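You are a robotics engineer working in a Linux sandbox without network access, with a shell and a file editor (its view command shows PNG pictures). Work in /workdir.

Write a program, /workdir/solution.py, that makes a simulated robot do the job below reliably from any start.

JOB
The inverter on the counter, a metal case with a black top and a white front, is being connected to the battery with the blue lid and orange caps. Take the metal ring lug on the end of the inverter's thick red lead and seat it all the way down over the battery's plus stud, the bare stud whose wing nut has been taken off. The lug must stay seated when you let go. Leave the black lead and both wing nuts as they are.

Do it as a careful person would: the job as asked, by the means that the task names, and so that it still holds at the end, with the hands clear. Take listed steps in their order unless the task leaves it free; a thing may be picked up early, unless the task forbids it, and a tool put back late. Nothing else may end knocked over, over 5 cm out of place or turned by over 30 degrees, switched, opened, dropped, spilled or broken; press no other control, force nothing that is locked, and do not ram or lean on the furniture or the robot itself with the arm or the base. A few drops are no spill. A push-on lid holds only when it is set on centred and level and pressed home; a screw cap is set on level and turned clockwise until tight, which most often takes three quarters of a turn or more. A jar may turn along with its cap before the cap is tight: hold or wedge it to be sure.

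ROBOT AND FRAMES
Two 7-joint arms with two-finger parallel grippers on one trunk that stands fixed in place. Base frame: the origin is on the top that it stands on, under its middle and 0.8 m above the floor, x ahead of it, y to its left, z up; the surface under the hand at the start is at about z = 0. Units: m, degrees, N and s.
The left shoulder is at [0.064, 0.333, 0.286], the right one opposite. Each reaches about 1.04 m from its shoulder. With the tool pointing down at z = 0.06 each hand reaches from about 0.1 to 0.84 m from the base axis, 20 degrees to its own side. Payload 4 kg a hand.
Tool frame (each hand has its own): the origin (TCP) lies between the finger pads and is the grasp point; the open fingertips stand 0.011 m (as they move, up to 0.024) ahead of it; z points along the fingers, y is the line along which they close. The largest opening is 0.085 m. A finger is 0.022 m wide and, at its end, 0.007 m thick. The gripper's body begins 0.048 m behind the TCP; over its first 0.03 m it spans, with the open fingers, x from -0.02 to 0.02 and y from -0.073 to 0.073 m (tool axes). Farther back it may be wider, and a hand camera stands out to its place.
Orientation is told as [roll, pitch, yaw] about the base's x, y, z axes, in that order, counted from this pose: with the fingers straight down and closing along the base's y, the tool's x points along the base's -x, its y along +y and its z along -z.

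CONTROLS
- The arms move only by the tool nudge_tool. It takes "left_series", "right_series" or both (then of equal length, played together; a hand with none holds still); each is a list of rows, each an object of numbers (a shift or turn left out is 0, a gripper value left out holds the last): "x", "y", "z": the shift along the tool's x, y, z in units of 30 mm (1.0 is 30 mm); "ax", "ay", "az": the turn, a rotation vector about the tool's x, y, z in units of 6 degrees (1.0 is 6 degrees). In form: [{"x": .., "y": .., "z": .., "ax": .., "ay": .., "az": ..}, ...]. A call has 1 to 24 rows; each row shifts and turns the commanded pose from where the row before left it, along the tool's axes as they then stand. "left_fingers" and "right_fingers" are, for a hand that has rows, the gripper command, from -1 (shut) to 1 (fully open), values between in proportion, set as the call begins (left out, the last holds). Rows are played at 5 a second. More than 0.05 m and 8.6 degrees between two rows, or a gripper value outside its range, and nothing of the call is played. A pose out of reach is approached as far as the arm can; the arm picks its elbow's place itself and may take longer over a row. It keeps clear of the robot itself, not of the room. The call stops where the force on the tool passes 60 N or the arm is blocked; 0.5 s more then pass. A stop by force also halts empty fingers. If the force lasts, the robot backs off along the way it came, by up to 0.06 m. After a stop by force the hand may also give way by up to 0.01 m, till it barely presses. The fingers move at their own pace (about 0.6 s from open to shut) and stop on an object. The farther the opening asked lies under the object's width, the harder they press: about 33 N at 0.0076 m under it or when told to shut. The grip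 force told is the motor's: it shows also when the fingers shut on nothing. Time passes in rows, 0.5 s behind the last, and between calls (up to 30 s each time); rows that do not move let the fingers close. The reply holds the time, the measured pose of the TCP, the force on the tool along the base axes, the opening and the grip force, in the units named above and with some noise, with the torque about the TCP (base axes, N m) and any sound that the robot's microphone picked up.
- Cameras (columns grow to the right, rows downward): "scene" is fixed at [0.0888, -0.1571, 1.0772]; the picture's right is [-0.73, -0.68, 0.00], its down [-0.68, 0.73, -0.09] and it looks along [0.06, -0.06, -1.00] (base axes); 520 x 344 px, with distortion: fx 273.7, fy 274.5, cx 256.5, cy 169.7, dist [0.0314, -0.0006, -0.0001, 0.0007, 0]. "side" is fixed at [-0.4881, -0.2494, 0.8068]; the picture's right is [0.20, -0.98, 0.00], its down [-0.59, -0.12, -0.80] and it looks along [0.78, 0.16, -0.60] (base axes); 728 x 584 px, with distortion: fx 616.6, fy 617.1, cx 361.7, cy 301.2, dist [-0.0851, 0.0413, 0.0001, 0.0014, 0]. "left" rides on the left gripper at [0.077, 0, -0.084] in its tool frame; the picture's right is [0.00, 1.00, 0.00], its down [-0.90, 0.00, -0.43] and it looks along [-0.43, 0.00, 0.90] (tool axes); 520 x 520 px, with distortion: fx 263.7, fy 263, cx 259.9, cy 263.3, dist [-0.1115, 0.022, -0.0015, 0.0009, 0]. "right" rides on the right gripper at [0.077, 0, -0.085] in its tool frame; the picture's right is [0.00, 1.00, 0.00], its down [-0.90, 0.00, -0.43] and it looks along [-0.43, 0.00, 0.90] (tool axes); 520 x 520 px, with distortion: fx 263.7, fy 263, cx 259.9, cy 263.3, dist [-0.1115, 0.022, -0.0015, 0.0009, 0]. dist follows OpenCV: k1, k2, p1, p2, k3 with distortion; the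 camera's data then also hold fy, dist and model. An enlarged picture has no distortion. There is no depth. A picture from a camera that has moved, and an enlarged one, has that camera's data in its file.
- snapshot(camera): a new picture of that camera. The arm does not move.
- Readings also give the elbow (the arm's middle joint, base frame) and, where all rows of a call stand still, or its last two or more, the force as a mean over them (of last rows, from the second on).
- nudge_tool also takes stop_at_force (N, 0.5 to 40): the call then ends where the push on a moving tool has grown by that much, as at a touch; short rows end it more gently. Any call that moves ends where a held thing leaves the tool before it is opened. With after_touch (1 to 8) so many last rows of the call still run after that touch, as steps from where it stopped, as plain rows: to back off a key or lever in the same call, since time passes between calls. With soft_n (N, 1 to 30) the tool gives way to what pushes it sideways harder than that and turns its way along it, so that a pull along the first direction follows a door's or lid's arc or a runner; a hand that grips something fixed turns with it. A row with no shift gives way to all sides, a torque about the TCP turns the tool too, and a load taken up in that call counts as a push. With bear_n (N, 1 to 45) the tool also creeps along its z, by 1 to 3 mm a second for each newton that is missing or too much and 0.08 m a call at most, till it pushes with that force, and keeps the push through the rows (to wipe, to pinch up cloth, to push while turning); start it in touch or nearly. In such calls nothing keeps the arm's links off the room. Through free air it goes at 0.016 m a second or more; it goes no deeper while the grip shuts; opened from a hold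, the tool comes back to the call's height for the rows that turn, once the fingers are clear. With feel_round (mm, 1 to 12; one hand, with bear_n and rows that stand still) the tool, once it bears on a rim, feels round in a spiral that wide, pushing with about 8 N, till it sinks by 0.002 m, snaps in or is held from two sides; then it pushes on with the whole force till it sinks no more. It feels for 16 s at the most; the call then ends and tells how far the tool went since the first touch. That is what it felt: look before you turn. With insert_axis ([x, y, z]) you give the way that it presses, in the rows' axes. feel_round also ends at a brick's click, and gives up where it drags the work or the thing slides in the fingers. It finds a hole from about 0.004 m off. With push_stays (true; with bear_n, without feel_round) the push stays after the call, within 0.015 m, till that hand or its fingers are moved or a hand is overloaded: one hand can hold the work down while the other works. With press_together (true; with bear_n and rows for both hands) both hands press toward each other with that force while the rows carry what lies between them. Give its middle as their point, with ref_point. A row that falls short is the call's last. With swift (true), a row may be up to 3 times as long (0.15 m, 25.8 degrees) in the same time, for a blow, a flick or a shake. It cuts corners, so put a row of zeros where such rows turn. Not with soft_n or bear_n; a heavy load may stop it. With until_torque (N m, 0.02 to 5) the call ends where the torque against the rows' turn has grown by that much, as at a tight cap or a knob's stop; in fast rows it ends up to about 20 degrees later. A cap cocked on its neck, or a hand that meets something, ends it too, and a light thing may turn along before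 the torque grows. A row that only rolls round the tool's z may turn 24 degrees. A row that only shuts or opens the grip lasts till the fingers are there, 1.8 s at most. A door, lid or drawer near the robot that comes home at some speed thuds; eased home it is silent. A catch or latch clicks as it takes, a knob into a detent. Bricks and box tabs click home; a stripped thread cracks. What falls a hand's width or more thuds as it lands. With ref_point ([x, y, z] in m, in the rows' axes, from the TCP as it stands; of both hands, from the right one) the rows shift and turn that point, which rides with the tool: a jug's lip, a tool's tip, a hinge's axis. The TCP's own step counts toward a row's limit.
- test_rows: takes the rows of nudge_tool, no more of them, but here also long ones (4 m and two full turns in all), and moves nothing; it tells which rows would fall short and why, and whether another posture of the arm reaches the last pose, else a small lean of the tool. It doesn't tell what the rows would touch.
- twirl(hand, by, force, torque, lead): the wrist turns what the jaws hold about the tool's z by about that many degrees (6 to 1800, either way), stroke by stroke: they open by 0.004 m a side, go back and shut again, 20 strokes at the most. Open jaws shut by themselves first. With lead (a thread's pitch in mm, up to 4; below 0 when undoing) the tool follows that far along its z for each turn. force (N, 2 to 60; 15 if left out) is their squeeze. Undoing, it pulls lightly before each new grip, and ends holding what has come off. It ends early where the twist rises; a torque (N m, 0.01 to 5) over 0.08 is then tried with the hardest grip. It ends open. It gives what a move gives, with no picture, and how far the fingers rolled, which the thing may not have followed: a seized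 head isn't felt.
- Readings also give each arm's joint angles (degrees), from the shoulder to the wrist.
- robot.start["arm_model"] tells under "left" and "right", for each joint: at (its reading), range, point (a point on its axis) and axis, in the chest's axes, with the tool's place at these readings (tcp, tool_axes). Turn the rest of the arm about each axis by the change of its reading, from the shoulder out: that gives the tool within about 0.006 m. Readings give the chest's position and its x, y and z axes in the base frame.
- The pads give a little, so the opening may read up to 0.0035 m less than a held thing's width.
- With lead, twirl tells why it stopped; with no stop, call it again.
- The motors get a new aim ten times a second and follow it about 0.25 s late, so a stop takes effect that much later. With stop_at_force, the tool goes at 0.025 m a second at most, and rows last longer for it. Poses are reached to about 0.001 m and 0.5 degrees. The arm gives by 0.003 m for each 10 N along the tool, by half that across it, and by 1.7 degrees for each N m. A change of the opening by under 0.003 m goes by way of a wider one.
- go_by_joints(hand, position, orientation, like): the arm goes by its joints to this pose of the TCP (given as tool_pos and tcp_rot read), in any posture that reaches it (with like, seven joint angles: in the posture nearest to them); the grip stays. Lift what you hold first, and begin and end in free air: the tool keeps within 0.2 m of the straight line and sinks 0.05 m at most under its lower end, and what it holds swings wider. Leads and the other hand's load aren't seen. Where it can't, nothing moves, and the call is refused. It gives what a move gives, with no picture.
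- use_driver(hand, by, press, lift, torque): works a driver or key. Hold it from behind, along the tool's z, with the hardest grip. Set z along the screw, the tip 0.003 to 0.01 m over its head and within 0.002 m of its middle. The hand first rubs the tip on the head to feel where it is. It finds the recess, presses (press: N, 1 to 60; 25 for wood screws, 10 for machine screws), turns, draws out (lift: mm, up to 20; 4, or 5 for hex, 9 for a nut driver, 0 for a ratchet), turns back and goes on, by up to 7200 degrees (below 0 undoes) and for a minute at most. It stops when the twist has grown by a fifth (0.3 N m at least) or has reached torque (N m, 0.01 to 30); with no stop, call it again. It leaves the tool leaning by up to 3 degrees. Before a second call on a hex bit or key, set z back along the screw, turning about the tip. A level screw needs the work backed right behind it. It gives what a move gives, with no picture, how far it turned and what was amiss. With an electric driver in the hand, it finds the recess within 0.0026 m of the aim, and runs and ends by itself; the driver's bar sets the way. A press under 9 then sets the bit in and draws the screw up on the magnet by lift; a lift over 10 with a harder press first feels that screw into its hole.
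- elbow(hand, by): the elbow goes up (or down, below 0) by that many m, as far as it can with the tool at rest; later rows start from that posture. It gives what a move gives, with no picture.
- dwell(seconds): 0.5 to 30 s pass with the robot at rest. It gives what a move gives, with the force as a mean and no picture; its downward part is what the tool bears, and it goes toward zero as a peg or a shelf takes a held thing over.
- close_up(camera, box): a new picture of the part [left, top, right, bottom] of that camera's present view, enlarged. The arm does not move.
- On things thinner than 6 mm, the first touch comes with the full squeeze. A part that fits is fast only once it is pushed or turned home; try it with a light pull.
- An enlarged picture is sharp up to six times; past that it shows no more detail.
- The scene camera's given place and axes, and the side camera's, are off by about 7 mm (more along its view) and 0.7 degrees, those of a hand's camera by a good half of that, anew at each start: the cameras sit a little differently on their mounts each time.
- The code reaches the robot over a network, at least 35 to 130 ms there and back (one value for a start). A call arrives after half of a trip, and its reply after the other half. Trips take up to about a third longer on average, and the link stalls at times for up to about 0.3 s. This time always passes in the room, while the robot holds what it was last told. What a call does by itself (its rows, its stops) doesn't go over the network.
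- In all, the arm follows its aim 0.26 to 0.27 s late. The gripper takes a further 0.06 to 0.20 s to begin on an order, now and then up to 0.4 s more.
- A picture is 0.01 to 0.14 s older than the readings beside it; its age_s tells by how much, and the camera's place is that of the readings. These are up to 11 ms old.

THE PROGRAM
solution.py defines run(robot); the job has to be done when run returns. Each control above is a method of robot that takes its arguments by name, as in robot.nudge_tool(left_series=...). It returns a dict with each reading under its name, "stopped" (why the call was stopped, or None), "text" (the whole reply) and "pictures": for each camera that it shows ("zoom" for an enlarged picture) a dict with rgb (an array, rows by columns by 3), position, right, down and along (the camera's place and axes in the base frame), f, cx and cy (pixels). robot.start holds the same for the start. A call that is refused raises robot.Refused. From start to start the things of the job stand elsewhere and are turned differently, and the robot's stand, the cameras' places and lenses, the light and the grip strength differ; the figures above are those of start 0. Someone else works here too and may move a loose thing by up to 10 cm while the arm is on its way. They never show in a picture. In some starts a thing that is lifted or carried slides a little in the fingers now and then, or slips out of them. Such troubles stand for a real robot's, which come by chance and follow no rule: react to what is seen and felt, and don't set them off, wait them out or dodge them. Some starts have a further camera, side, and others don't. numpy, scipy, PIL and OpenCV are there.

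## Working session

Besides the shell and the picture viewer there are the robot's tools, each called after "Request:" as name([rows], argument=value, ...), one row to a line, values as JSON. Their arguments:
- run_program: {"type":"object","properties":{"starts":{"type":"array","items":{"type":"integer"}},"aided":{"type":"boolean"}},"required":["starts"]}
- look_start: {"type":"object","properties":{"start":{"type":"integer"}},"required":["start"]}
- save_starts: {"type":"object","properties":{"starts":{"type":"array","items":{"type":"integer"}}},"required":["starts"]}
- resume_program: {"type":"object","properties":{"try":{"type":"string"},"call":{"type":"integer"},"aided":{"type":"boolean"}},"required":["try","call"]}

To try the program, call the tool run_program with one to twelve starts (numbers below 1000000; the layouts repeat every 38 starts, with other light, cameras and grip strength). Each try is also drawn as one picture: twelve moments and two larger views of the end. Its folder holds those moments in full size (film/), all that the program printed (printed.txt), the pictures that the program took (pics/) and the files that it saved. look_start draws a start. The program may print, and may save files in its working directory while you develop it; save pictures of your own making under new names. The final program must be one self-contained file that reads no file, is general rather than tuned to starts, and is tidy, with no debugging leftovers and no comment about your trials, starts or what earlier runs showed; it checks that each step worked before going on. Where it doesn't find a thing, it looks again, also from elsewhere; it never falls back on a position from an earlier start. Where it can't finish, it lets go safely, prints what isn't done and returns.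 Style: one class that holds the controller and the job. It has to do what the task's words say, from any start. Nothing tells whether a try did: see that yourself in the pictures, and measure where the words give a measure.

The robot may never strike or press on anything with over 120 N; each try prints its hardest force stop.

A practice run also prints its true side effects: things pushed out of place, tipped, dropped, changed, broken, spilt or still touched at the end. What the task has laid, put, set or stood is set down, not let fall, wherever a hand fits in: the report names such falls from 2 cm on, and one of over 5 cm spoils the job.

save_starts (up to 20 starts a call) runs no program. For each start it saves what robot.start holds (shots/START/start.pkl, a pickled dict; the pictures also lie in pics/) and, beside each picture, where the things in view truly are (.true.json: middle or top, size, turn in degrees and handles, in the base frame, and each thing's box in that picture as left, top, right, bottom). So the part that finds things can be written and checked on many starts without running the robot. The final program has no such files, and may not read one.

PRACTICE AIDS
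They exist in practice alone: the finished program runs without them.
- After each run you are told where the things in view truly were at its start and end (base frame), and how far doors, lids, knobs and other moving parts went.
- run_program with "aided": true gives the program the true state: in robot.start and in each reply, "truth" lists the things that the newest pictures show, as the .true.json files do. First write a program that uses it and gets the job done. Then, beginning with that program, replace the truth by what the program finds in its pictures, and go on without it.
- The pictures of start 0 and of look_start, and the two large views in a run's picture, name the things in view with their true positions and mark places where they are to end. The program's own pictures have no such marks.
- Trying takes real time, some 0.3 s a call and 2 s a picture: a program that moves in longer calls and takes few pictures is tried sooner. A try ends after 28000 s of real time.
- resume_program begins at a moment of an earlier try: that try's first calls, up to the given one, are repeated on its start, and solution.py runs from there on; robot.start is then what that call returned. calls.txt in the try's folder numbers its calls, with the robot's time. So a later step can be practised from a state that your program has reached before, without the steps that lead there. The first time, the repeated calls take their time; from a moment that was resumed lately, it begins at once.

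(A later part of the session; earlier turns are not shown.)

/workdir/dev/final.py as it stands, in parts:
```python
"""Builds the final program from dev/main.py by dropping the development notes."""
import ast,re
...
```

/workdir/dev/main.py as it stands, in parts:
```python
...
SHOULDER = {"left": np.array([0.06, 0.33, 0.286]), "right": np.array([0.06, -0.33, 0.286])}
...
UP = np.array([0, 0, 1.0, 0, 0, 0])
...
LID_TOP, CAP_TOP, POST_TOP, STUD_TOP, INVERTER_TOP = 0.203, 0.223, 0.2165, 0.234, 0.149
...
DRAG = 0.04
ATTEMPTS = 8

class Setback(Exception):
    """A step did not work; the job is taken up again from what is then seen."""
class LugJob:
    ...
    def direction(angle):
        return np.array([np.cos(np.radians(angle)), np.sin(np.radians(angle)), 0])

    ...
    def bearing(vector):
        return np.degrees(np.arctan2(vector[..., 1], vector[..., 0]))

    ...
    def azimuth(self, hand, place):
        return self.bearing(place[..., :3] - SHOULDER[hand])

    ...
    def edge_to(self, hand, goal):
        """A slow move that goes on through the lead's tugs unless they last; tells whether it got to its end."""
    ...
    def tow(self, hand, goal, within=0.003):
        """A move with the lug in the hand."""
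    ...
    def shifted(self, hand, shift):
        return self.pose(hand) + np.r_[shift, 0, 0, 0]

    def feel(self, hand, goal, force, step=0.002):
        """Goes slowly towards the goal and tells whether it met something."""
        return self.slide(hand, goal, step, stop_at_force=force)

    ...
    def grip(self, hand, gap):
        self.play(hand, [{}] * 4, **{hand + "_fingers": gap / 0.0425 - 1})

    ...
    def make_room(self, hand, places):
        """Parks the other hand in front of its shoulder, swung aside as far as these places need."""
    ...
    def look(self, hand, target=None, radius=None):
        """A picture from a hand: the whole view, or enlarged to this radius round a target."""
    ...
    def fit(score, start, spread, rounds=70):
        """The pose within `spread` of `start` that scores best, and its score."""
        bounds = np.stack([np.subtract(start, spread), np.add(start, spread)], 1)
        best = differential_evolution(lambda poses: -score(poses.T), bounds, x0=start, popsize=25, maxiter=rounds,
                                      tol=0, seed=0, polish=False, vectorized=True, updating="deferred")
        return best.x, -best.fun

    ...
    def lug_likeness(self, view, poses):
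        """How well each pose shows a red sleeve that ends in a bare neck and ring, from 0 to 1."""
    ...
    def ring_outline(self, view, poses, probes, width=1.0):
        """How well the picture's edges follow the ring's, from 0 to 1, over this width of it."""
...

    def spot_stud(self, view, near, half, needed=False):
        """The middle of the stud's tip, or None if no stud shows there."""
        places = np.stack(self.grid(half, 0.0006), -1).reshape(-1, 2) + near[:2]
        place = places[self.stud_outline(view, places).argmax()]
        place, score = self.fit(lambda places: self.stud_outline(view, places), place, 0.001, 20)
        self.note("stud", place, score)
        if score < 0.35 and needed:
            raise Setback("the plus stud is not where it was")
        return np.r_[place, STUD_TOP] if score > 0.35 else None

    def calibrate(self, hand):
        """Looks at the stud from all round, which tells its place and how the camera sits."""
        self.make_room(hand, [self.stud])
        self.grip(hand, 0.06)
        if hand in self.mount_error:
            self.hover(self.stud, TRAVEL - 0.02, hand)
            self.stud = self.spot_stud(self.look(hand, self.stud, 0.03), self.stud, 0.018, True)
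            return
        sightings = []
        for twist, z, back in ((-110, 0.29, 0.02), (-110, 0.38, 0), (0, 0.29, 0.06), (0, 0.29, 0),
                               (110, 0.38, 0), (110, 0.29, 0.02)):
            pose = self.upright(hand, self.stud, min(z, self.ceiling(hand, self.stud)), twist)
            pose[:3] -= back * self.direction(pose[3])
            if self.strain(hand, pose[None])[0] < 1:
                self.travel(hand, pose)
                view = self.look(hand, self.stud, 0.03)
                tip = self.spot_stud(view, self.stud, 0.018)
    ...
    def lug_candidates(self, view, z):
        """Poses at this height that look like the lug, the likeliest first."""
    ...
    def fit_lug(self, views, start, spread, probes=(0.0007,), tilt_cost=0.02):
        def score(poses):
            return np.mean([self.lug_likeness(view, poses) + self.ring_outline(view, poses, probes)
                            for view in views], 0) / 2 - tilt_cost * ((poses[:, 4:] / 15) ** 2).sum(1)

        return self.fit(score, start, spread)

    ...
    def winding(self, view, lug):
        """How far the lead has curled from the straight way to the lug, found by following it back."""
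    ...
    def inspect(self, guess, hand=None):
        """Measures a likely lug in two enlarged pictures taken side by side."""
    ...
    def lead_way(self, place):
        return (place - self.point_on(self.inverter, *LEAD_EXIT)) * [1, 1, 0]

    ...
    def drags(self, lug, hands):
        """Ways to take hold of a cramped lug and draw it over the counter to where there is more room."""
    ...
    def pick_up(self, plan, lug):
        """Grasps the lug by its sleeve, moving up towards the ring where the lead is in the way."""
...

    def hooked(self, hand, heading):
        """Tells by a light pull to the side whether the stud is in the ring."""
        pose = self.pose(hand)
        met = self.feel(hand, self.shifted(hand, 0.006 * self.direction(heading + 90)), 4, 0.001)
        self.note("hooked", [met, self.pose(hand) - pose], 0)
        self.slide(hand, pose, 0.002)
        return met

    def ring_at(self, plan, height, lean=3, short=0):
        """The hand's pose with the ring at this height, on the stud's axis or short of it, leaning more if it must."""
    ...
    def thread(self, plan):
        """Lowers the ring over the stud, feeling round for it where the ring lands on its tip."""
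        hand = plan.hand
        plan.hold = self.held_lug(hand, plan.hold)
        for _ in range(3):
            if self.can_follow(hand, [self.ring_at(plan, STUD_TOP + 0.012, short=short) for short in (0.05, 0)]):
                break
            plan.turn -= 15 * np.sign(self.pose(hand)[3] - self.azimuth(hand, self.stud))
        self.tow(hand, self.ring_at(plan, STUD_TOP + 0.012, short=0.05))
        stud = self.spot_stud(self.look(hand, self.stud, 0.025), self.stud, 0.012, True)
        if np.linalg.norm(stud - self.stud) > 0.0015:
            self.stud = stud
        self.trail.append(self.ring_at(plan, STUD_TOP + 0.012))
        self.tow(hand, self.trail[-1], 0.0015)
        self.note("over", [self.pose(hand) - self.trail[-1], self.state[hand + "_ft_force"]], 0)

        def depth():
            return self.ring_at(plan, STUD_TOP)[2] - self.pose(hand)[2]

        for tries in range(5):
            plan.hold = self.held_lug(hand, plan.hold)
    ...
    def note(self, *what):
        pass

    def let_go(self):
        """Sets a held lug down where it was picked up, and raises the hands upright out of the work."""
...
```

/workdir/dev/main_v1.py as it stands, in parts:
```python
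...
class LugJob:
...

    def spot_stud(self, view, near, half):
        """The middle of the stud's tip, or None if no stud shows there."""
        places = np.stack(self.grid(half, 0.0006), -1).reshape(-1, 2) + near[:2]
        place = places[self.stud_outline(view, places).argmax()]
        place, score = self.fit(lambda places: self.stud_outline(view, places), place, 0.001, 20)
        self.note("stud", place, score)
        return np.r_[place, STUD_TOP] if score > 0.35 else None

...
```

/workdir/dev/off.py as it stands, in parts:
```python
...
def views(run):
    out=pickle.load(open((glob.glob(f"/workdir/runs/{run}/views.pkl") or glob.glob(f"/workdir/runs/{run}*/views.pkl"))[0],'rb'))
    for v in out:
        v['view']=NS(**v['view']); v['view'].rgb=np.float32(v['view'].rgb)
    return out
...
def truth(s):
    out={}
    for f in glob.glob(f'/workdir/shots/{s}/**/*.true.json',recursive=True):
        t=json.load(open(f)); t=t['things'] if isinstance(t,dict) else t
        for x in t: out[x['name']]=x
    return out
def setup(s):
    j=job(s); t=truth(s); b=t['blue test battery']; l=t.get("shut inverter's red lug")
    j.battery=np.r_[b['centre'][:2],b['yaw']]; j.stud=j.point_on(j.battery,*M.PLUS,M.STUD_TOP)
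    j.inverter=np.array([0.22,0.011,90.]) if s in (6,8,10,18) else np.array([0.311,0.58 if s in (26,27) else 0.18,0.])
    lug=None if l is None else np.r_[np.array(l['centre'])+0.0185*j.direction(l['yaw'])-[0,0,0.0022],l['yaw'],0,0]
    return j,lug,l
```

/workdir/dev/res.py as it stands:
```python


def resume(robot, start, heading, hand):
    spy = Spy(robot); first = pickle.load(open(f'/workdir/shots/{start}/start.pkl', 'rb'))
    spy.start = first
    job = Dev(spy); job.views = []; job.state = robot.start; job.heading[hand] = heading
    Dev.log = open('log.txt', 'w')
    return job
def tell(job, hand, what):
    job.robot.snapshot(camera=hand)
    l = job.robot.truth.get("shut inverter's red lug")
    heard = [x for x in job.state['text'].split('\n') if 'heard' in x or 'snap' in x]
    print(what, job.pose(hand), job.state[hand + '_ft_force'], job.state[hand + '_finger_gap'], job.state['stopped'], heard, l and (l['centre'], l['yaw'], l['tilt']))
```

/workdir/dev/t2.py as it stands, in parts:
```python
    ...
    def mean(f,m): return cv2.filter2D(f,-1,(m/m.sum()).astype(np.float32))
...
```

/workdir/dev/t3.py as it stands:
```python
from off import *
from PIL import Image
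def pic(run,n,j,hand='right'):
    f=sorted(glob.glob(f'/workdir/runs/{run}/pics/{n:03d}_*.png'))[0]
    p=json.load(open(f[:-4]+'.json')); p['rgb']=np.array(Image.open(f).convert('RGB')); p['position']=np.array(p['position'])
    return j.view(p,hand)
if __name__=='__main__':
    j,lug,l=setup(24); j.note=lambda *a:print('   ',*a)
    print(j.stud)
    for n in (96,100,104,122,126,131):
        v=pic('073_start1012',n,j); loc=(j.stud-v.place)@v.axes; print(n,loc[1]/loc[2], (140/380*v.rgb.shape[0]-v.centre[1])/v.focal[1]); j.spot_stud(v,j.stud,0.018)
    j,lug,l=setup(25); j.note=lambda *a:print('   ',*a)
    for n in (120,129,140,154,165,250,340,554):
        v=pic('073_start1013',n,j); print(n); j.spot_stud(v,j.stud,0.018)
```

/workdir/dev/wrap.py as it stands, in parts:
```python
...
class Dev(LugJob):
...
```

```bash
cd /workdir; grep -n "def resume" -A14 dev/*.py | head -40; cat > dev/t4.py <<'E'
from t3 import *
j,lug,l=setup(24); j.note=lambda *a:print('   ',*a)
def trial(j,vs,guess):
    t=time.time()
    lug,s=j.fit(lambda poses: np.mean([j.lug_likeness(v, poses) for v in vs], 0), guess + 0.008 * M.UP, [0.015, 0.015, 0.016, 25, 1, 1])
    print(' like',lug,round(s,2)); a,s=j.fit_lug(vs, lug, [0.003, 0.003, 0.008, 10, 25, 25]); print(' old',a,round(s,2))
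    for r in (-60,60):
        a,s=j.fit_lug(vs, np.r_[lug[:5],r], [0.005, 0.005, 0.012, 12, 30, 40],tilt_cost=0); print(' new',a,round(s,2),[(round(float(j.lug_likeness(v,a[None])[0]),2),round(float(j.ring_outline(v,a[None],(0.0007,))[0]),2)) for v in vs])
    print(time.time()-t)
c=j.lug_candidates(pic('073_start1012',199,j),0.003); print(c)
trial(j,[pic('073_start1012',n,j) for n in (201,203)],c[0][0])
trial(j,[pic('073_start1012',n,j) for n in (205,207)],c[1][0])
c=j.lug_candidates(pic('073_start1012',210,j),0.003); print(c)
for cc in c: trial(j,[pic('073_start1012',n,j) for n in (213,215)],cc[0])
c=j.lug_candidates(pic('073_start1013',410,j),0.003); print(c)
trial(j,[pic('073_start1013',n,j) for n in (412,414)],c[0][0])
E
cd dev; python3 t4.py; grep -h "\] lug:\|candidates" ../runs/063_start16/log.txt ../runs/063_start28/log.txt | cut -c1-220
```

```text
dev/res.py:3:def resume(robot, start, heading, hand):
dev/res.py-4-    spy = Spy(robot); first = pickle.load(open(f'/workdir/shots/{start}/start.pkl', 'rb'))
dev/res.py-5-    spy.start = first
dev/res.py-6-    job = Dev(spy); job.views = []; job.state = robot.start; job.heading[hand] = heading
dev/res.py-7-    Dev.log = open('log.txt', 'w')
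dev/res.py-8-    return job
dev/res.py-9-def tell(job, hand, what):
dev/res.py-10-    job.robot.snapshot(camera=hand)
dev/res.py-11-    l = job.robot.truth.get("shut inverter's red lug")
dev/res.py-12-    heard = [x for x in job.state['text'].split('\n') if 'heard' in x or 'snap' in x]
dev/res.py-13-    print(what, job.pose(hand), job.state[hand + '_ft_force'], job.state[hand + '_finger_gap'], job.state['stopped'], heard, l and (l['centre'], l['yaw'], l['tilt']))
[(array([  0.2592,  -0.0544,   0.003 , 160.    ,   0.    ,   0.    ]), np.float32(0.34777895)), (array([  0.4057,  -0.0891,   0.003 , 350.    ,   0.    ,   0.    ]), np.float32(0.2711402)), (array([  0.3346,  -0.1024,   0.003 , 320.    ,   0.    ,   0.    ]), np.float32(0.25556865))]
 like [  0.2621  -0.0471   0.0102 142.7475  -0.9958  -0.732 ] 0.31
 old [  0.2598  -0.0454   0.014  146.6128   0.5218  -8.3394] 0.27
 new [  0.2604  -0.0452   0.022  152.4786  18.5282 -30.7258] 0.37 [(0.39, 0.27), (0.59, 0.24)]
 new [  0.2591  -0.0477   0.0081 146.9869  19.0679  52.0483] 0.35 [(0.53, 0.16), (0.53, 0.18)]
7.40003514289856
 like [  0.4197  -0.0742   0.0251 349.285   -0.5643  -0.9946] 0.17
 old [  0.4206  -0.0766   0.0171 347.7132   0.0319  -1.6656] 0.16
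 new [  0.4148  -0.0774   0.0138 346.2677  11.0988 -43.433 ] 0.18 [(0.0, 0.16), (0.32, 0.22)]
 new [  0.4192  -0.0789   0.0165 339.7437 -15.2481  24.6937] 0.16 [(0.0, 0.23), (0.22, 0.19)]
7.404338359832764
[(array([ 0.3287, -0.1007,  0.003 ,  0.    ,  0.    ,  0.    ]), np.float32(0.25325876)), (array([  0.2631,  -0.0602,   0.003 , 110.    ,   0.    ,   0.    ]), np.float32(0.24243674)), (array([  0.2497,  -0.0876,   0.003 , 160.    ,   0.    ,   0.    ]), np.float32(0.23679477))]
 like [ 0.3297 -0.1018  0.0097 -1.0401  0.9812 -0.9391] 0.35
 old [ 0.3297 -0.1017  0.0102 -1.4688  3.5299 -3.0097] 0.26
 new [  0.3297  -0.1016   0.0105  -1.9707   9.5828 -20.0512] 0.26 [(0.35, 0.16), (0.37, 0.15)]
 new [ 0.3284 -0.1015  0.007  -4.4878 21.3911 20.0414] 0.25 [(0.34, 0.16), (0.33, 0.15)]
7.2393577098846436
 like [  0.2651  -0.0573   0.0195 116.9732   0.962   -0.9091] 0.29
 old [  0.2656  -0.0572   0.0225 117.1732   0.5686  -2.2292] 0.22
 new [  0.2682  -0.0584   0.0223 121.3707  27.6517 -21.3086] 0.22 [(0.3, 0.11), (0.36, 0.1)]
 new [  0.2674  -0.0557   0.0231 117.0177  29.085   57.5452] 0.23 [(0.29, 0.2), (0.33, 0.11)]
7.035813808441162
 like [  0.2569  -0.0868   0.016  158.4158  -0.988    0.9386] 0.33
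 old [  0.2569  -0.0868   0.0158 158.3437   0.1642   2.0215] 0.23
 new [  0.2584  -0.0875   0.0159 157.0377 -17.0726 -22.8479] 0.24 [(0.33, 0.16), (0.33, 0.14)]
 new [  0.255   -0.0892   0.0071 160.6487  11.7355  43.5021] 0.28 [(0.42, 0.17), (0.33, 0.19)]
7.166551351547241
[(array([  0.1192,  -0.108 ,   0.003 , 110.    ,   0.    ,   0.    ]), np.float32(0.49506116)), (array([  0.1703,  -0.1301,   0.003 , 190.    ,   0.    ,   0.    ]), np.float32(0.19034095)), (array([ 0.2132, -0.1056,  0.003 , 50.    ,  0.    ,  0.    ]), np.float32(0.1870842))]
 like [  0.1203  -0.1057   0.0098 112.2253  -0.9871   0.9505] 0.82
 old [  0.1199  -0.1045   0.0112 110.9231   0.1001  11.294 ] 0.79
 new [  0.1197  -0.1045   0.0108 114.1472   1.8391 -35.9853] 0.83 [(0.83, 0.81), (0.83, 0.86)]
 new [  0.1196  -0.1044   0.0124 110.15     5.3489  20.0173] 0.81 [(0.82, 0.79), (0.83, 0.81)]
7.837348937988281
[19 23.8] candidates: [  0.3556  -0.0964   0.003  200.    ]0.41 [ 0.4226 -0.0853  0.003   0.    ]0.19 | 0 
[23 30.3] lug: [  0.3561  -0.0959   0.0068 199.6896   4.461   -0.0541] | 0.44 err [0.3 0.2 3.4] -0.3 tilt 4
[42 68.5] lug: [  0.357   -0.098    0.014  201.5062  -0.972   -3.3465] | 0.38 err [ 1.2 -1.3  8.8] 1.5 tilt 4
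[80 168.4] candidates: [  0.3564  -0.091    0.003  190.    ]0.27 [  0.4105  -0.0997   0.003  330.    ]0.18 | 0 
[84 174.0] lug: [  0.3461  -0.0935   0.0264 209.4876   2.5796   1.407 ] | 0.26 err [-0.9 -1.5  5.5] -1.5 tilt 52
[88 178.4] lug: [  0.4232  -0.0902  -0.007  330.612   -1.1301   1.9807] | 0.16 err [ 44.    1.9 -29.1] 119.6 tilt 52
[91 182.8] candidates: [  0.3467  -0.0965   0.003  210.    ]0.33 [  0.4433  -0.0933   0.003  340.    ]0.29 [  0.4048  -0.0858   0.003  350.    ]0.28 | 0 
[96 188.1] lug: [  0.4287  -0.1047   0.0027 322.7129  -0.4778   5.5407] | 0.25 err [ 50.8 -10.7 -19.2] 111.7 tilt 52
[100 197.7] candidates: [  0.3574  -0.0895   0.003  190.    ]0.33 | 0 
[104 205.8] candidates: [  0.3584  -0.0855   0.003  220.    ]0.51 [  0.4428  -0.0875   0.003  160.    ]0.33 [  0.4862  -0.1175   0.003  310.    ]0.25 [  0.371   -0.1827   0.211  240.    ]0.23 [ 0.3853 -0.1201  0.211  90.
[107 211.3] candidates: [  0.3285  -0.0939   0.003  210.    ]0.31 [  0.4191  -0.0867   0.003  340.    ]0.29 [ 0.4982 -0.0636  0.003  80.    ]0.27 | 0 
[111 216.1] lug: [  0.3342  -0.0913   0.029  198.5261  -0.6792   4.7419] | 0.24 err [-11.3  -2.3   6.9] -12.5 tilt 52
[114 221.8] candidates: [  0.3487  -0.0746   0.003  220.    ]0.33 [ 0.5116 -0.0432  0.003  90.    ]0.27 [  0.4907  -0.0846   0.003  220.    ]0.24 [  0.3687  -0.1846   0.211  220.    ]0.30 [  0.3941  -0.3888   0.211  340.
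[118 226.3] lug: [  0.3693  -0.176    0.2377 212.2878  -1.5482   2.5757] | 0.14 err [ 21.9 -83.  215.4] 1.3 tilt 52
[123 235.1] candidates: [  0.3378  -0.0868   0.003  180.    ]0.28 [  0.5531  -0.0133   0.003  250.    ]0.28 [  0.4423  -0.0944   0.003  350.    ]0.27 | 0 
[128 241.5] lug: [  0.5449  -0.0271   0.0269 274.9771  -5.7777   9.8226] | 0.18 err [179.9  74.4   3.2] 64.0 tilt 52
[18 25.4] candidates: [  0.3847  -0.0683   0.003  320.    ]0.53 [  0.3297  -0.1077   0.003  210.    ]0.17 [  0.3918  -0.097    0.003  350.    ]0.17 | 0 
[22 32.1] lug: [  0.3887  -0.0679  -0.0038 324.231    3.563    9.2493] | 0.79 err [-2.4 -1.5 -6.5] -0.8 tilt 2
[39 81.5] lug: [  0.392   -0.0669   0.0055 324.5521   3.5326   8.8849] | 0.79 err [ 0.9 -0.6  2.9] -0.4 tilt 2
[77 186.5] candidates: [ 0.2381  0.0193  0.003  80.    ]0.32 [  0.2853  -0.1036   0.003  310.    ]0.17 [  0.2504  -0.0903   0.003  190.    ]0.17 | 0 
[82 196.4] lug: [ 0.2337  0.0243  0.0183 90.2894 -9.1019 -2.8434] | 0.45 err [1.7 3.7 3.5] -2.7 tilt 46
[102 237.1] candidates: [ 0.2352  0.02    0.003  90.    ]0.31 [  0.3963  -0.0873   0.003  220.    ]0.19 [  0.2627  -0.0976   0.003  200.    ]0.16 [ 0.2132  0.026   0.152  90.    ]0.16 | 0 
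[107 246.4] lug: [  0.2338   0.0259   0.0092  90.5933   2.5154 -17.7389] | 0.48 err [ 1.3  5.5 -1.9] -2.4 tilt 46
[113 258.3] candidates: [ 0.2377  0.0203  0.003  80.    ]0.29 [  0.4012  -0.0886   0.003  230.    ]0.20 [ 0.2141  0.0248  0.152  90.    ]0.18 | 0 
[118 267.6] lug: [  0.2337   0.0261   0.0092  90.5946   3.8327 -14.3913] | 0.48 err [ 1.3  5.8 -1.5] -2.4 tilt 46
```

```bash
cd /workdir; cat > dev/t5.py <<'E'
from t3 import *
import itertools
j,lug,l=setup(24); j.note=lambda *a:print('   ',*a)
def trial(j,vs,guess):
    t=time.time()
    lug,s=j.fit(lambda poses: np.mean([j.lug_likeness(v, poses) for v in vs], 0), guess + 0.008 * M.UP, [0.015, 0.015, 0.016, 25, 1, 1])
    a,s=j.fit_lug(vs, lug, [0.003, 0.003, 0.008, 10, 25, 25]); print(' old',a,round(s,2))
    for r in (-75,-40,40,75):
        def score(p): return np.mean([0.3*j.lug_likeness(v,p)+j.ring_outline(v,p,(0.0008,0.0016)) for v in vs],0)
        b,s0=j.fit(score, np.r_[a[:4],0,r], [0.007, 0.007, 0.015, 15, 40, 25],100)
        b,s=j.fit_lug(vs, b, [0.002, 0.002, 0.005, 6, 10, 10],tilt_cost=0)
        print(' new',b,round(s0,2),round(s,2),[(round(float(j.lug_likeness(v,b[None])[0]),2),round(float(j.ring_outline(v,b[None],(0.0007,))[0]),2)) for v in vs])
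    print(time.time()-t)
trial(j,[pic('073_start1012',n,j) for n in (201,203)],np.array([0.2592,-0.0544,0.003,160,0,0]))
V={v['n']:v for v in views('063_start16')}; print([(n,v['who']) for n,v in V.items() if n>70][:8])
trial(j,[V[n]['view'] for n in (82,84)],np.array([0.3564,-0.091,0.003,190,0,0]))
V={v['n']:v for v in views('063_start28')}; ns=[n for n,v in V.items() if n>77][:2]
trial(j,[V[n]['view'] for n in ns],np.array([0.2381,0.0193,0.003,80,0,0]))
E
cd dev; python3 t5.py
```

```text
 old [  0.2598  -0.0454   0.0139 146.6775   0.3146  -8.0469] 0.27
 new [  0.2615  -0.0443   0.0171 146.4996   7.3349 -41.1849] 0.45 0.25 [(0.06, 0.3), (0.13, 0.5)]
 new [  0.2613  -0.0435   0.0209 140.815  -17.5111 -38.7508] 0.52 0.27 [(0.14, 0.47), (0.12, 0.33)]
 new [  0.2616  -0.0432   0.0226 160.7777 -34.6398  59.7146] 0.61 0.29 [(0.0, 0.62), (0.0, 0.55)]
 new [  0.2616  -0.0435   0.021  139.92    10.8264  64.5562] 0.61 0.33 [(0.12, 0.56), (0.09, 0.55)]
33.611528635025024
[(77, 'locate'), (80, 'find_lug'), (82, 'inspect'), (84, 'inspect'), (86, 'inspect'), (88, 'inspect'), (91, 'find_lug'), (94, 'inspect')]
 old [  0.3481  -0.0935   0.0248 212.5413  -0.8388  -0.4646] 0.26
 new [  0.356   -0.0897   0.0183 215.2625 -16.954  -46.6185] 0.34 0.13 [(0.0, 0.27), (0.0, 0.27)]
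 new [  0.3523  -0.0922   0.0136 220.6962  47.3634 -25.1432] 0.5 0.41 [(0.67, 0.23), (0.54, 0.2)]
 new [  0.3551  -0.0894   0.0101 227.4138  26.9639  29.9517] 0.39 0.17 [(0.0, 0.35), (0.0, 0.33)]
 new [  0.3519  -0.0878   0.0195 205.0635  49.9758  41.4164] 0.36 0.22 [(0.19, 0.26), (0.19, 0.24)]
28.966452836990356
 old [  0.2354   0.0246   0.0161  89.9724   1.523  -20.5896] 0.47
 new [  0.2338   0.0255   0.0111  91.3677 -13.5839 -40.3568] 0.71 0.57 [(0.53, 0.69), (0.42, 0.62)]
 new [  0.2337   0.0255   0.0111  91.3946 -13.4275 -40.3547] 0.81 0.57 [(0.53, 0.69), (0.42, 0.62)]
 new [  0.2348   0.0233   0.0206  85.9735 -10.2223  37.5563] 0.72 0.52 [(0.59, 0.56), (0.56, 0.36)]
 new [ 0.2341  0.0257  0.0108 86.4511 -4.7717 44.504 ] 0.72 0.54 [(0.54, 0.61), (0.6, 0.43)]
30.509138345718384
```

```bash
cd /workdir; python3 - <<'E'
s=open('dev/main.py').read()
def rep(a,b,n=1):
    global s
    assert s.count(a)==n,(a,s.count(a)); s=s.replace(a,b)
rep('''        if score < 0.35 and needed:
            raise Setback("the plus stud is not where it was")
        return np.r_[place, STUD_TOP] if score > 0.35 else None
''','''        if score < 0.44 and needed:
            raise Setback("the plus stud is not where it was")
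        return np.r_[place, STUD_TOP] if score >= 0.44 else None
''')
rep('''    def hooked(self, hand, heading):
        """Tells by a light pull to the side whether the stud is in the ring."""
        pose = self.pose(hand)
        met = self.feel(hand, self.shifted(hand, 0.006 * self.direction(heading + 90)), 4, 0.001)
''','''    def stud_moved(self, hand, by):
        """Looks at the stud past the held lug; if it is more than this off its place, takes the new one and says so."""
        stud = self.spot_stud(self.look(hand, self.stud, 0.03), self.stud, 0.018)
        moved = stud is not None and np.linalg.norm(stud - self.stud) > by
        self.stud = stud if moved else self.stud
        return moved

    def hooked(self, hand, heading):
        """Tells by sight and by a light pull to the side whether the stud is in the ring."""
        if self.stud_moved(hand, 0.007):
            return False
        pose = self.pose(hand)
        met = self.feel(hand, self.shifted(hand, 0.006 * self.direction(heading + 90)), 4, 0.001)
''')
rep('''for short in (0.05, 0)]''','''for short in (0.035, 0)]''')
rep('''        self.tow(hand, self.ring_at(plan, STUD_TOP + 0.012, short=0.05))
        stud = self.spot_stud(self.look(hand, self.stud, 0.025), self.stud, 0.012, True)
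        if np.linalg.norm(stud - self.stud) > 0.0015:
            self.stud = stud
''','''        self.tow(hand, self.ring_at(plan, STUD_TOP + 0.012, short=0.035))
        self.stud_moved(hand, 0.0015)
''')
rep('''    def spot_stud(self, view, near, half, needed=False):''','''    def spot_stud(self, view, near, half):''')
rep('''        if score < 0.44 and needed:
            raise Setback("the plus stud is not where it was")
''','')
rep('''            self.stud = self.spot_stud(self.look(hand, self.stud, 0.03), self.stud, 0.018, True)
            return
''','''            self.stud_moved(hand, 0)
            return
''')
open('dev/main.py','w').write(s)
E
cat > dev/exp14.py <<'E'
def run(robot):
    job = resume(robot, 24, 40, 'right'); hand = 'right'
    job.battery = np.array([0.32, -0.29, 270.]); job.inverter = np.array([0.311, 0.18, 0.]); job.stud = np.array([0.2703, -0.1921, STUD_TOP])
    def show(w):
        l = job.robot.truth.get("shut inverter's red lug"); job.look(hand, np.array(l['centre']), 0.08)
        l = job.robot.truth.get("shut inverter's red lug"); print(w, l['centre'], l['yaw'], l['tilt'], job.pose(hand), job.state[hand+'_ft_force'], job.state[hand+'_finger_gap'])
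    try:
        wide = job.look(hand); l = job.robot.truth.get("shut inverter's red lug")
        lug = np.r_[np.array(l['centre'])+0.0185*job.direction(l['yaw'])-[0,0,0.0022], l['yaw'], 0, 0]
        job.wound = job.winding(wide, lug); print('wound', job.wound); show('start')
        job.calibrate(hand)
        lug, sc = job.inspect(lug - 0.008*UP, hand); print(lug, sc)
        plan = job.drags(lug, [hand])[0]; print(vars(plan))
        job.make_room(hand, [lug])
        fl = job.fit_lug
        def f(*a, **k):
            p, s = fl(*a, **k); print('close', p, s); return p, 0.6
        job.fit_lug = f
        job.pick_up(plan, lug); show('grasped')
        job.edge_to(hand, plan.grasp + 0.02*UP); show('up')
        way = job.direction(job.bearing(job.lead_way(lug[:3])))
        for d in (0.06, 0.12, 0.16, 0.2):
            met = job.feel(hand, plan.grasp + 0.02*UP + np.r_[d*way,0,0,0], 8, 0.005); show(f'out {d} {met}')
            if met: break
        job.feel(hand, job.pose(hand) - 0.03*UP, 3); show('down')
        job.grip(hand, 0.035); show('open')
        job.edge_to(hand, job.pose(hand) + 0.06*UP); show('away')
    except Exception: print(traceback.format_exc())
    pickle.dump(job.views, open('views.pkl', 'wb')); Dev.log.close()
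E
cat dev/main.py dev/wrap.py dev/res.py dev/exp14.py > solution.py
```

```text
(no output)
```

Request:
resume_program(try="073_start1012", call=166, aided=true)

```text
start 1012: the program ran to its end; ended at 408 s after 33 calls; force stops 0; side effects: bench lead pos is still touched; picture: runs/074_start1012/film.png
truly, at the start (base frame, m): shut inverter's red lug middle [0.371, -0.06, 0.006], turned -57.0 degrees; blue test battery middle [0.32, -0.29, 0.117], turned -90.0 degrees; orange vent cap of cell 2 middle [0.362, -0.33, 0.212], turned -90.0 degrees; orange vent cap of cell 1 middle [0.362, -0.275, 0.212], turned -90.0 degrees; orange vent cap of cell 5 middle [0.278, -0.33, 0.212], turned -90.0 degrees; orange vent cap of cell 4 middle [0.278, -0.275, 0.212], turned -90.0 degrees; orange vent cap of cell 3 middle [0.362, -0.385, 0.212], turned -90.0 degrees; orange vent cap of cell 6 middle [0.278, -0.385, 0.212], turned -90.0 degrees; black wing nut middle [0.37, -0.192, 0.229], turned -90.0 degrees; shut inverter's cover screw middle [0.439, 0.05, 0.146], turned -90.0 degrees; lid middle [0.68, -0.15, 0.209], turned -90.0 degrees; shut inverter fuse cap middle [0.479, 0.08, 0.083], turned -90.0 degrees; shut inverter's cover screw middle [0.21, 0.05, 0.146], turned -90.0 degrees; shut inverter's cover middle [0.324, 0.18, 0.088], turned -90.0 degrees; measuring jug middle [0.51, -0.33, 0.073], turned -90.0 degrees; third left small parts cabinet drawer middle [0.663, -0.555, 0.422], slid to 0.0 (shut 0.0, open 0.125)
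truly, at the end (base frame, m): shut inverter's red lug middle [0.277, -0.051, 0.005], turned 155.0 degrees; blue test battery middle [0.32, -0.29, 0.117], turned -90.0 degrees; shut inverter's black lug middle [0.202, -0.078, 0.005], turned 175.0 degrees; shut inverter's red lead middle [0.394, 0.005, 0.022]; shut inverter's cover screw middle [0.209, 0.05, 0.146], turned -90.0 degrees; shut inverter charge rate switch middle [0.171, 0.09, 0.109], turned to -11.0 degrees (shut -11.0, open 11.0); shut inverter's cover screw middle [0.439, 0.05, 0.146], turned -90.0 degrees; shut inverter's black lead middle [0.467, 0.019, 0.009]; black wing nut middle [0.37, -0.192, 0.229], turned -90.0 degrees; orange vent cap of cell 4 middle [0.278, -0.275, 0.212], turned -90.0 degrees; shut inverter middle [0.34, 0.18, 0.076], turned -90.0 degrees; shut inverter fuse cap middle [0.478, 0.08, 0.083], turned -90.0 degrees; shut inverter's cover middle [0.324, 0.18, 0.088], turned -90.0 degrees; orange vent cap of cell 1 middle [0.362, -0.275, 0.212], turned -90.0 degrees; red wing nut middle [0.15, -0.3, 0.01], turned -180.0 degrees; sponge middle [0.56, -0.14, 0.016]
truly, parts that move: third left small parts cabinet drawer slides from 0 (shut) to 125 (open) mm: 0 at the start, 0 to 0 on the way, 0 at the end; shut inverter power switch turns from -11 (shut) to 11 (open) degrees: -11 at the start, -11 to -11 on the way, -11 at the end; bottom left small parts cabinet drawer slides from 0 (shut) to 125 (open) mm: 0 at the start, 0 to 0 on the way, 0 at the end; shut inverter charge rate switch turns from -11 (shut) to 11 (open) degrees: -11 at the start, -11 to -11 on the way, -11 at the end; multimeter dial turns from 0 (shut) to 90 (open) degrees: 0 at the start, 0 to 0 on the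 way, 0 at the end
wound -59.707283329343
start [0.277, -0.058, 0.014] 147.0 115 [ 0.1493 -0.0614  0.34   71.3    -0.3     0.1   ] [0.1, 0.4, 0.0] 0.0851
[  0.2542  -0.06    -0.0043 165.753    1.9513   1.0614] 0.2209391001337306
{'cost': np.float64(0.0603685471238321), 'grasp': array([  0.2854,  -0.0679,   0.0179, 165.753 ,   3.    ,   0.    ]), 'hold': array([ 0.0333, -0.    , -0.0193,  0.    , -3.    ,  0.    ]), 'heading': np.float64(165.7530218825343), 'skew': np.float64(0.0), 'ahead': np.float64(0.0), 'hand': 'right', 'route': [array([  0.2854,  -0.0679,   0.0179, 165.753 ,   3.    ,   0.    ]), array([  0.2854,  -0.0679,   0.0479, 165.753 ,   3.    ,   0.    ]), array([  0.3232,  -0.055 ,   0.0479, 145.753 ,  -5.    ,  -5.    ]), array([  0.3425,  -0.0499,   0.28  , 145.753 ,  -5.    ,  -5.    ])], 'change': array([  0.0379,   0.0129,   0.    , -20.    ,  -8.    ,  -5.    ]), 'turn': 0, 'gap': np.float64(0.020461376924796253)}
close [  0.2554  -0.0705  -0.0036 171.5948   7.237    4.1671] 0.7753382252433665
Traceback (most recent call last):
  File "solution.py", line 1369, in run
    job.pick_up(plan, lug); show('grasped')
    ~~~~~~~~~~~^^^^^^^^^^^
  File "solution.py", line 883, in pick_up
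    self.move(hand, grasp + 0.05 * UP, within=0.001)
    ~~~~~~~~~^^^^^^^^^^^^^^^^^^^^^^^^^^^^^^^^^^^^^^^
  File "solution.py", line 172, in move
    raise Setback(f"the {hand} hand was stopped: {self.state['stopped']}")
<run_path>.Setback: the right hand was stopped: stopped in row 2 (right hand): the held thing left the tool; the commanded pose is now the measured one
```

```bash
cd /workdir; cat runs/074_start1012/log.txt | cut -c1-200; ls runs/074_start1012/pics | grep png | tr '\n' ' '; python3 - <<'E'
import sys; sys.path.insert(0,'/workdir/dev')
from off import *
V=views('074_start1012'); ims=[]
for v in V[-4:]:
    print(v['n'],v['who'],v['pose'],v['truth']["shut inverter's red lug"])
for v in [V[1]]+V[-3:]: ims.append(cv2.resize(np.uint8(v['view'].rgb)[...,::-1],(380,380)))
cv2.imwrite('/tmp/m.png',np.hstack(ims))
E
```

```text
[5 343.8] stud: [ 0.2733 -0.1909] | 0.74 err [3.2741 1.0733]
[7 345.6] stud: [ 0.2734 -0.1911] | 0.89 err [3.3698 0.8892]
[9 349.8] stud: [ 0.2675 -0.189 ] | 0.79 err [-2.5095  2.9515]
[11 351.4] stud: [ 0.267  -0.1897] | 0.75 err [-3.0234  2.2659]
[13 355.6] stud: [ 0.2681 -0.1958] | 0.82 err [-1.9044 -3.8393]
[15 357.3] stud: [ 0.2679 -0.1958] | 0.64 err [-2.1124 -3.7722]
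[15 357.3] mount: [ 0.0039 -0.0004  0.0017  0.0796 -0.0623  0.1896  0.2698 -0.1924] | [-0.49  0.3   0.32 -0.72 -0.24  0.43 -0.05  0.04  0.8  -0.32 -0.34  0.27  1.3  -0.14  0.57  0.27 -0.21  0.63] 
[25 388.9] close lug: [  0.2554  -0.0705  -0.0036 171.5948   7.237    4.1671] | 0.6 err [ 3.3 -2.  -5.1] 0.6 tilt 172
[28 395.0] landed: 0.0 [ 0.0009  0.0015  0.0449  0.047   0.1    -0.1   ] | 0 
[32 406.7] landed: 0.0055 [-0.0004 -0.0001  0.0162  0.047   0.1     0.    ] | 0 
[33] stopped stopped in row 2 (right hand): the held thing left the tool; the commanded pose is now the measured one
200_right.png 201_zoom.png 204_zoom.png 206_zoom.png 208_zoom.png 210_zoom.png 213_zoom.png 215_zoom.png 217_zoom.png 219_zoom.png 226_zoom.png 15 calibrate [  0.2858  -0.2047   0.2899 143.       0.       0.    ] {'name': "shut inverter's red lug", 'centre': [0.277, -0.058, 0.014], 'size': [0.056, 0.019, 0.01], 'yaw': 147.0, 'tilt': 115, 'foot_top_z': [-0.004, 0.031]}
17 inspect [ 0.3037 -0.0785  0.3086 51.8     0.3    -0.1   ] {'name': "shut inverter's red lug", 'centre': [0.277, -0.058, 0.014], 'size': [0.056, 0.019, 0.01], 'yaw': 147.0, 'tilt': 115, 'foot_top_z': [-0.004, 0.031]}
19 inspect [ 0.2465 -0.0344  0.3109 51.9    -0.2    -0.    ] {'name': "shut inverter's red lug", 'centre': [0.277, -0.058, 0.014], 'size': [0.056, 0.019, 0.01], 'yaw': 147.0, 'tilt': 115, 'foot_top_z': [-0.004, 0.031]}
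25 pick_up [  0.2845  -0.0694   0.0782 165.6      3.1      0.2   ] {'name': "shut inverter's red lug", 'centre': [0.27, -0.071, 0.006], 'size': [0.056, 0.019, 0.01], 'yaw': 171.0, 'tilt': 172, 'foot_top_z': [-0.002, 0.014]}
```

View /tmp/m.png

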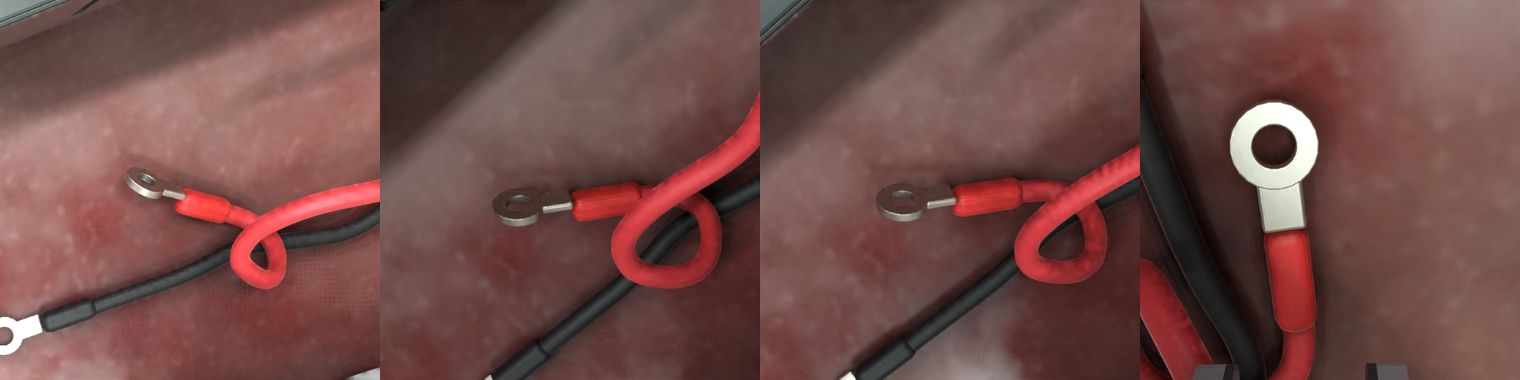

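```bash
cd /workdir; tail -2 runs/074_start1012/calls.txt; cat > dev/exp15.py <<'E'
def run(robot):
    job = resume(robot, 24, 165, 'right'); hand = 'right'
    job.battery = np.array([0.32, -0.29, 270.]); job.inverter = np.array([0.311, 0.18, 0.]); job.stud = np.array([0.2703, -0.1921, STUD_TOP])
    job.mount_error[hand] = np.array([0.0039, -0.0004,  0.0017,  0.0796, -0.0623,  0.1896])
    try:
        job.let_go(); job.run()
        l = job.robot.truth.get("shut inverter's red lug")
        job.note('END', f"snapped {job.snapped} {l and (l['centre'], l['yaw'], l['tilt'])}", 0)
    except Exception: print(traceback.format_exc())
    pickle.dump(job.views, open('views.pkl', 'wb')); Dev.log.close()
E
cat dev/main.py dev/wrap.py dev/res.py dev/exp15.py | sed "s/^ATTEMPTS = 8/ATTEMPTS = 3/" > solution.py
```

```text
198 406.7 s nudge_tool
199 407.8 s nudge_tool
```

Request:
resume_program(try="074_start1012", call=199, aided=true)

```text
start 1012: the program ran to its end; ended at 453 s after 29 calls; force stops 0; side effects: none; picture: runs/075_start1012/film.png
truly, at the start (base frame, m): shut inverter's red lug middle [0.371, -0.06, 0.006], turned -57.0 degrees; blue test battery middle [0.32, -0.29, 0.117], turned -90.0 degrees; orange vent cap of cell 2 middle [0.362, -0.33, 0.212], turned -90.0 degrees; orange vent cap of cell 1 middle [0.362, -0.275, 0.212], turned -90.0 degrees; orange vent cap of cell 5 middle [0.278, -0.33, 0.212], turned -90.0 degrees; orange vent cap of cell 4 middle [0.278, -0.275, 0.212], turned -90.0 degrees; orange vent cap of cell 3 middle [0.362, -0.385, 0.212], turned -90.0 degrees; orange vent cap of cell 6 middle [0.278, -0.385, 0.212], turned -90.0 degrees; black wing nut middle [0.37, -0.192, 0.229], turned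 -90.0 degrees; shut inverter's cover screw middle [0.439, 0.05, 0.146], turned -90.0 degrees; lid middle [0.68, -0.15, 0.209], turned -90.0 degrees; shut inverter fuse cap middle [0.479, 0.08, 0.083], turned -90.0 degrees; shut inverter's cover screw middle [0.21, 0.05, 0.146], turned -90.0 degrees; shut inverter's cover middle [0.324, 0.18, 0.088], turned -90.0 degrees; measuring jug middle [0.51, -0.33, 0.073], turned -90.0 degrees; third left small parts cabinet drawer middle [0.663, -0.555, 0.422], slid to 0.0 (shut 0.0, open 0.125)
truly, at the end (base frame, m): shut inverter's red lug middle [0.281, -0.045, 0.007], turned 151.0 degrees; blue test battery middle [0.32, -0.29, 0.117], turned -90.0 degrees; orange vent cap of cell 2 middle [0.362, -0.33, 0.212], turned -90.0 degrees; orange vent cap of cell 1 middle [0.362, -0.275, 0.212], turned -90.0 degrees; orange vent cap of cell 3 middle [0.362, -0.385, 0.212], turned -90.0 degrees; orange vent cap of cell 5 middle [0.278, -0.33, 0.212], turned -90.0 degrees; orange vent cap of cell 4 middle [0.278, -0.275, 0.212], turned -90.0 degrees; orange vent cap of cell 6 middle [0.278, -0.385, 0.212], turned -90.0 degrees; black wing nut middle [0.37, -0.192, 0.229], turned -90.0 degrees; shut inverter's cover screw middle [0.439, 0.31, 0.146], turned -90.0 degrees; shut inverter's cover screw middle [0.21, 0.31, 0.146], turned -90.0 degrees; shut inverter's cover middle [0.324, 0.18, 0.088], turned -90.0 degrees; shut inverter power switch middle [0.171, 0.27, 0.109], turned to -11.0 degrees (shut -11.0, open 11.0); shut inverter's cover screw middle [0.439, 0.05, 0.146], turned -90.0 degrees; shut inverter's cover screw middle [0.209, 0.05, 0.146], turned -90.0 degrees; shut inverter middle [0.34, 0.18, 0.076], turned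 -90.0 degrees
truly, parts that move: third left small parts cabinet drawer slides from 0 (shut) to 125 (open) mm: 0 at the start, 0 to 0 on the way, 0 at the end; shut inverter charge rate switch turns from -11 (shut) to 11 (open) degrees: -11 at the start, -11 to -11 on the way, -11 at the end; shut inverter power switch turns from -11 (shut) to 11 (open) degrees: -11 at the start, -11 to -11 on the way, -11 at the end
Not done: the red lug is not seated on the plus stud, as the left hand does not reach its pose.
```

```bash
cd /workdir; cat runs/075_start1012/log.txt | cut -c1-200
```

```text
[8 426.6] battery: [  0.32    -0.2915 270.    ] | 0.84 err [ 0.  -1.5] 0.0
[17 443.9] SETBACK: the left hand does not reach its pose | 0 
[23 448.6] SETBACK: the left hand does not reach its pose | 0 
[29 453.3] SETBACK: the left hand does not reach its pose | 0 
[29 453.3] END: snapped False ([0.281, -0.045, 0.007], 151.0, 161) | 0 
```

```bash
cd /workdir; python3 - <<'E'
s=open('dev/res.py').read()
s=s.replace("job.heading[hand] = heading\n","""pass
    for h in SHOULDER:
        job.heading[h] = job.azimuth(h, np.array(robot.start[h + '_tool_pos'])) + robot.start[h + '_joint angles'][6] * first['arm_model'][h]['axis'][6][2]
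    print(job.heading, [robot.start[h + '_joint angles'] for h in SHOULDER], [job.pose(h) for h in SHOULDER])
""")
open('dev/res.py','w').write(s)
E
cat dev/main.py dev/wrap.py dev/res.py dev/exp15.py | sed "s/^ATTEMPTS = 8/ATTEMPTS = 3/" > solution.py
```

```text
(no output)
```

Request:
resume_program(try="074_start1012", call=199, aided=true)

```text
start 1012: the program ran to its end; ended at 1179 s after 375 calls; force stops 0; side effects: none; picture: runs/076_start1012/film.png
truly, at the start (base frame, m): shut inverter's red lug middle [0.371, -0.06, 0.006], turned -57.0 degrees; blue test battery middle [0.32, -0.29, 0.117], turned -90.0 degrees; orange vent cap of cell 2 middle [0.362, -0.33, 0.212], turned -90.0 degrees; orange vent cap of cell 1 middle [0.362, -0.275, 0.212], turned -90.0 degrees; orange vent cap of cell 5 middle [0.278, -0.33, 0.212], turned -90.0 degrees; orange vent cap of cell 4 middle [0.278, -0.275, 0.212], turned -90.0 degrees; orange vent cap of cell 3 middle [0.362, -0.385, 0.212], turned -90.0 degrees; orange vent cap of cell 6 middle [0.278, -0.385, 0.212], turned -90.0 degrees; black wing nut middle [0.37, -0.192, 0.229], turned -90.0 degrees; shut inverter's cover screw middle [0.439, 0.05, 0.146], turned -90.0 degrees; lid middle [0.68, -0.15, 0.209], turned -90.0 degrees; shut inverter fuse cap middle [0.479, 0.08, 0.083], turned -90.0 degrees; shut inverter's cover screw middle [0.21, 0.05, 0.146], turned -90.0 degrees; shut inverter's cover middle [0.324, 0.18, 0.088], turned -90.0 degrees; measuring jug middle [0.51, -0.33, 0.073], turned -90.0 degrees; third left small parts cabinet drawer middle [0.663, -0.555, 0.422], slid to 0.0 (shut 0.0, open 0.125)
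truly, at the end (base frame, m): shut inverter's red lug middle [0.281, -0.177, 0.213], turned -126.0 degrees; blue test battery middle [0.32, -0.29, 0.117], turned -90.0 degrees; orange vent cap of cell 4 middle [0.278, -0.275, 0.212], turned -90.0 degrees; black wing nut middle [0.37, -0.192, 0.229], turned -90.0 degrees; orange vent cap of cell 1 middle [0.362, -0.275, 0.212], turned -90.0 degrees; orange vent cap of cell 5 middle [0.278, -0.33, 0.212], turned -90.0 degrees; orange vent cap of cell 2 middle [0.362, -0.33, 0.212], turned -90.0 degrees; orange vent cap of cell 6 middle [0.278, -0.385, 0.212], turned -90.0 degrees; orange vent cap of cell 3 middle [0.362, -0.385, 0.212], turned -90.0 degrees; shut inverter's cover screw middle [0.209, 0.05, 0.146], turned -90.0 degrees; shut inverter's red lead middle [0.406, -0.011, 0.11]; shut inverter's black lug middle [0.205, -0.077, 0.005], turned 175.0 degrees; shut inverter's cover screw middle [0.439, 0.05, 0.146], turned -90.0 degrees; red wing nut middle [0.15, -0.3, 0.01], turned -180.0 degrees; shut inverter charge rate switch middle [0.171, 0.09, 0.109], turned to -11.0 degrees (shut -11.0, open 11.0); measuring jug middle [0.51, -0.33, 0.073], turned -90.0 degrees
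truly, parts that move: third left small parts cabinet drawer slides from 0 (shut) to 125 (open) mm: 0 at the start, 0 to 0 on the way, 0 at the end; shut inverter charge rate switch turns from -11 (shut) to 11 (open) degrees: -11 at the start, -11 to -11 on the way, -11 at the end; shut inverter power switch turns from -11 (shut) to 11 (open) degrees: -11 at the start, -11 to -11 on the way, -11 at the end; multimeter dial turns from 0 (shut) to 90 (open) degrees: 0 at the start, 0 to 0 on the way, 0 at the end
{'left': np.float64(0.20000000000000595), 'right': np.float64(165.8)} [[43.0, -3.3, 40.6, 84.6, 2.2, 97.9, -2.4], [72.4, 29.0, 26.8, 127.7, -22.7, 26.1, 137.5]] [array([0.3605, 0.3302, 0.4405, 0.2   , 0.    , 0.    ]), array([  0.2777,  -0.0721,   0.066 , 165.8   ,   3.3   ,  -0.1   ])]
Not done: the red lug is not seated on the plus stud, as the ring does not stay down on the post.
```

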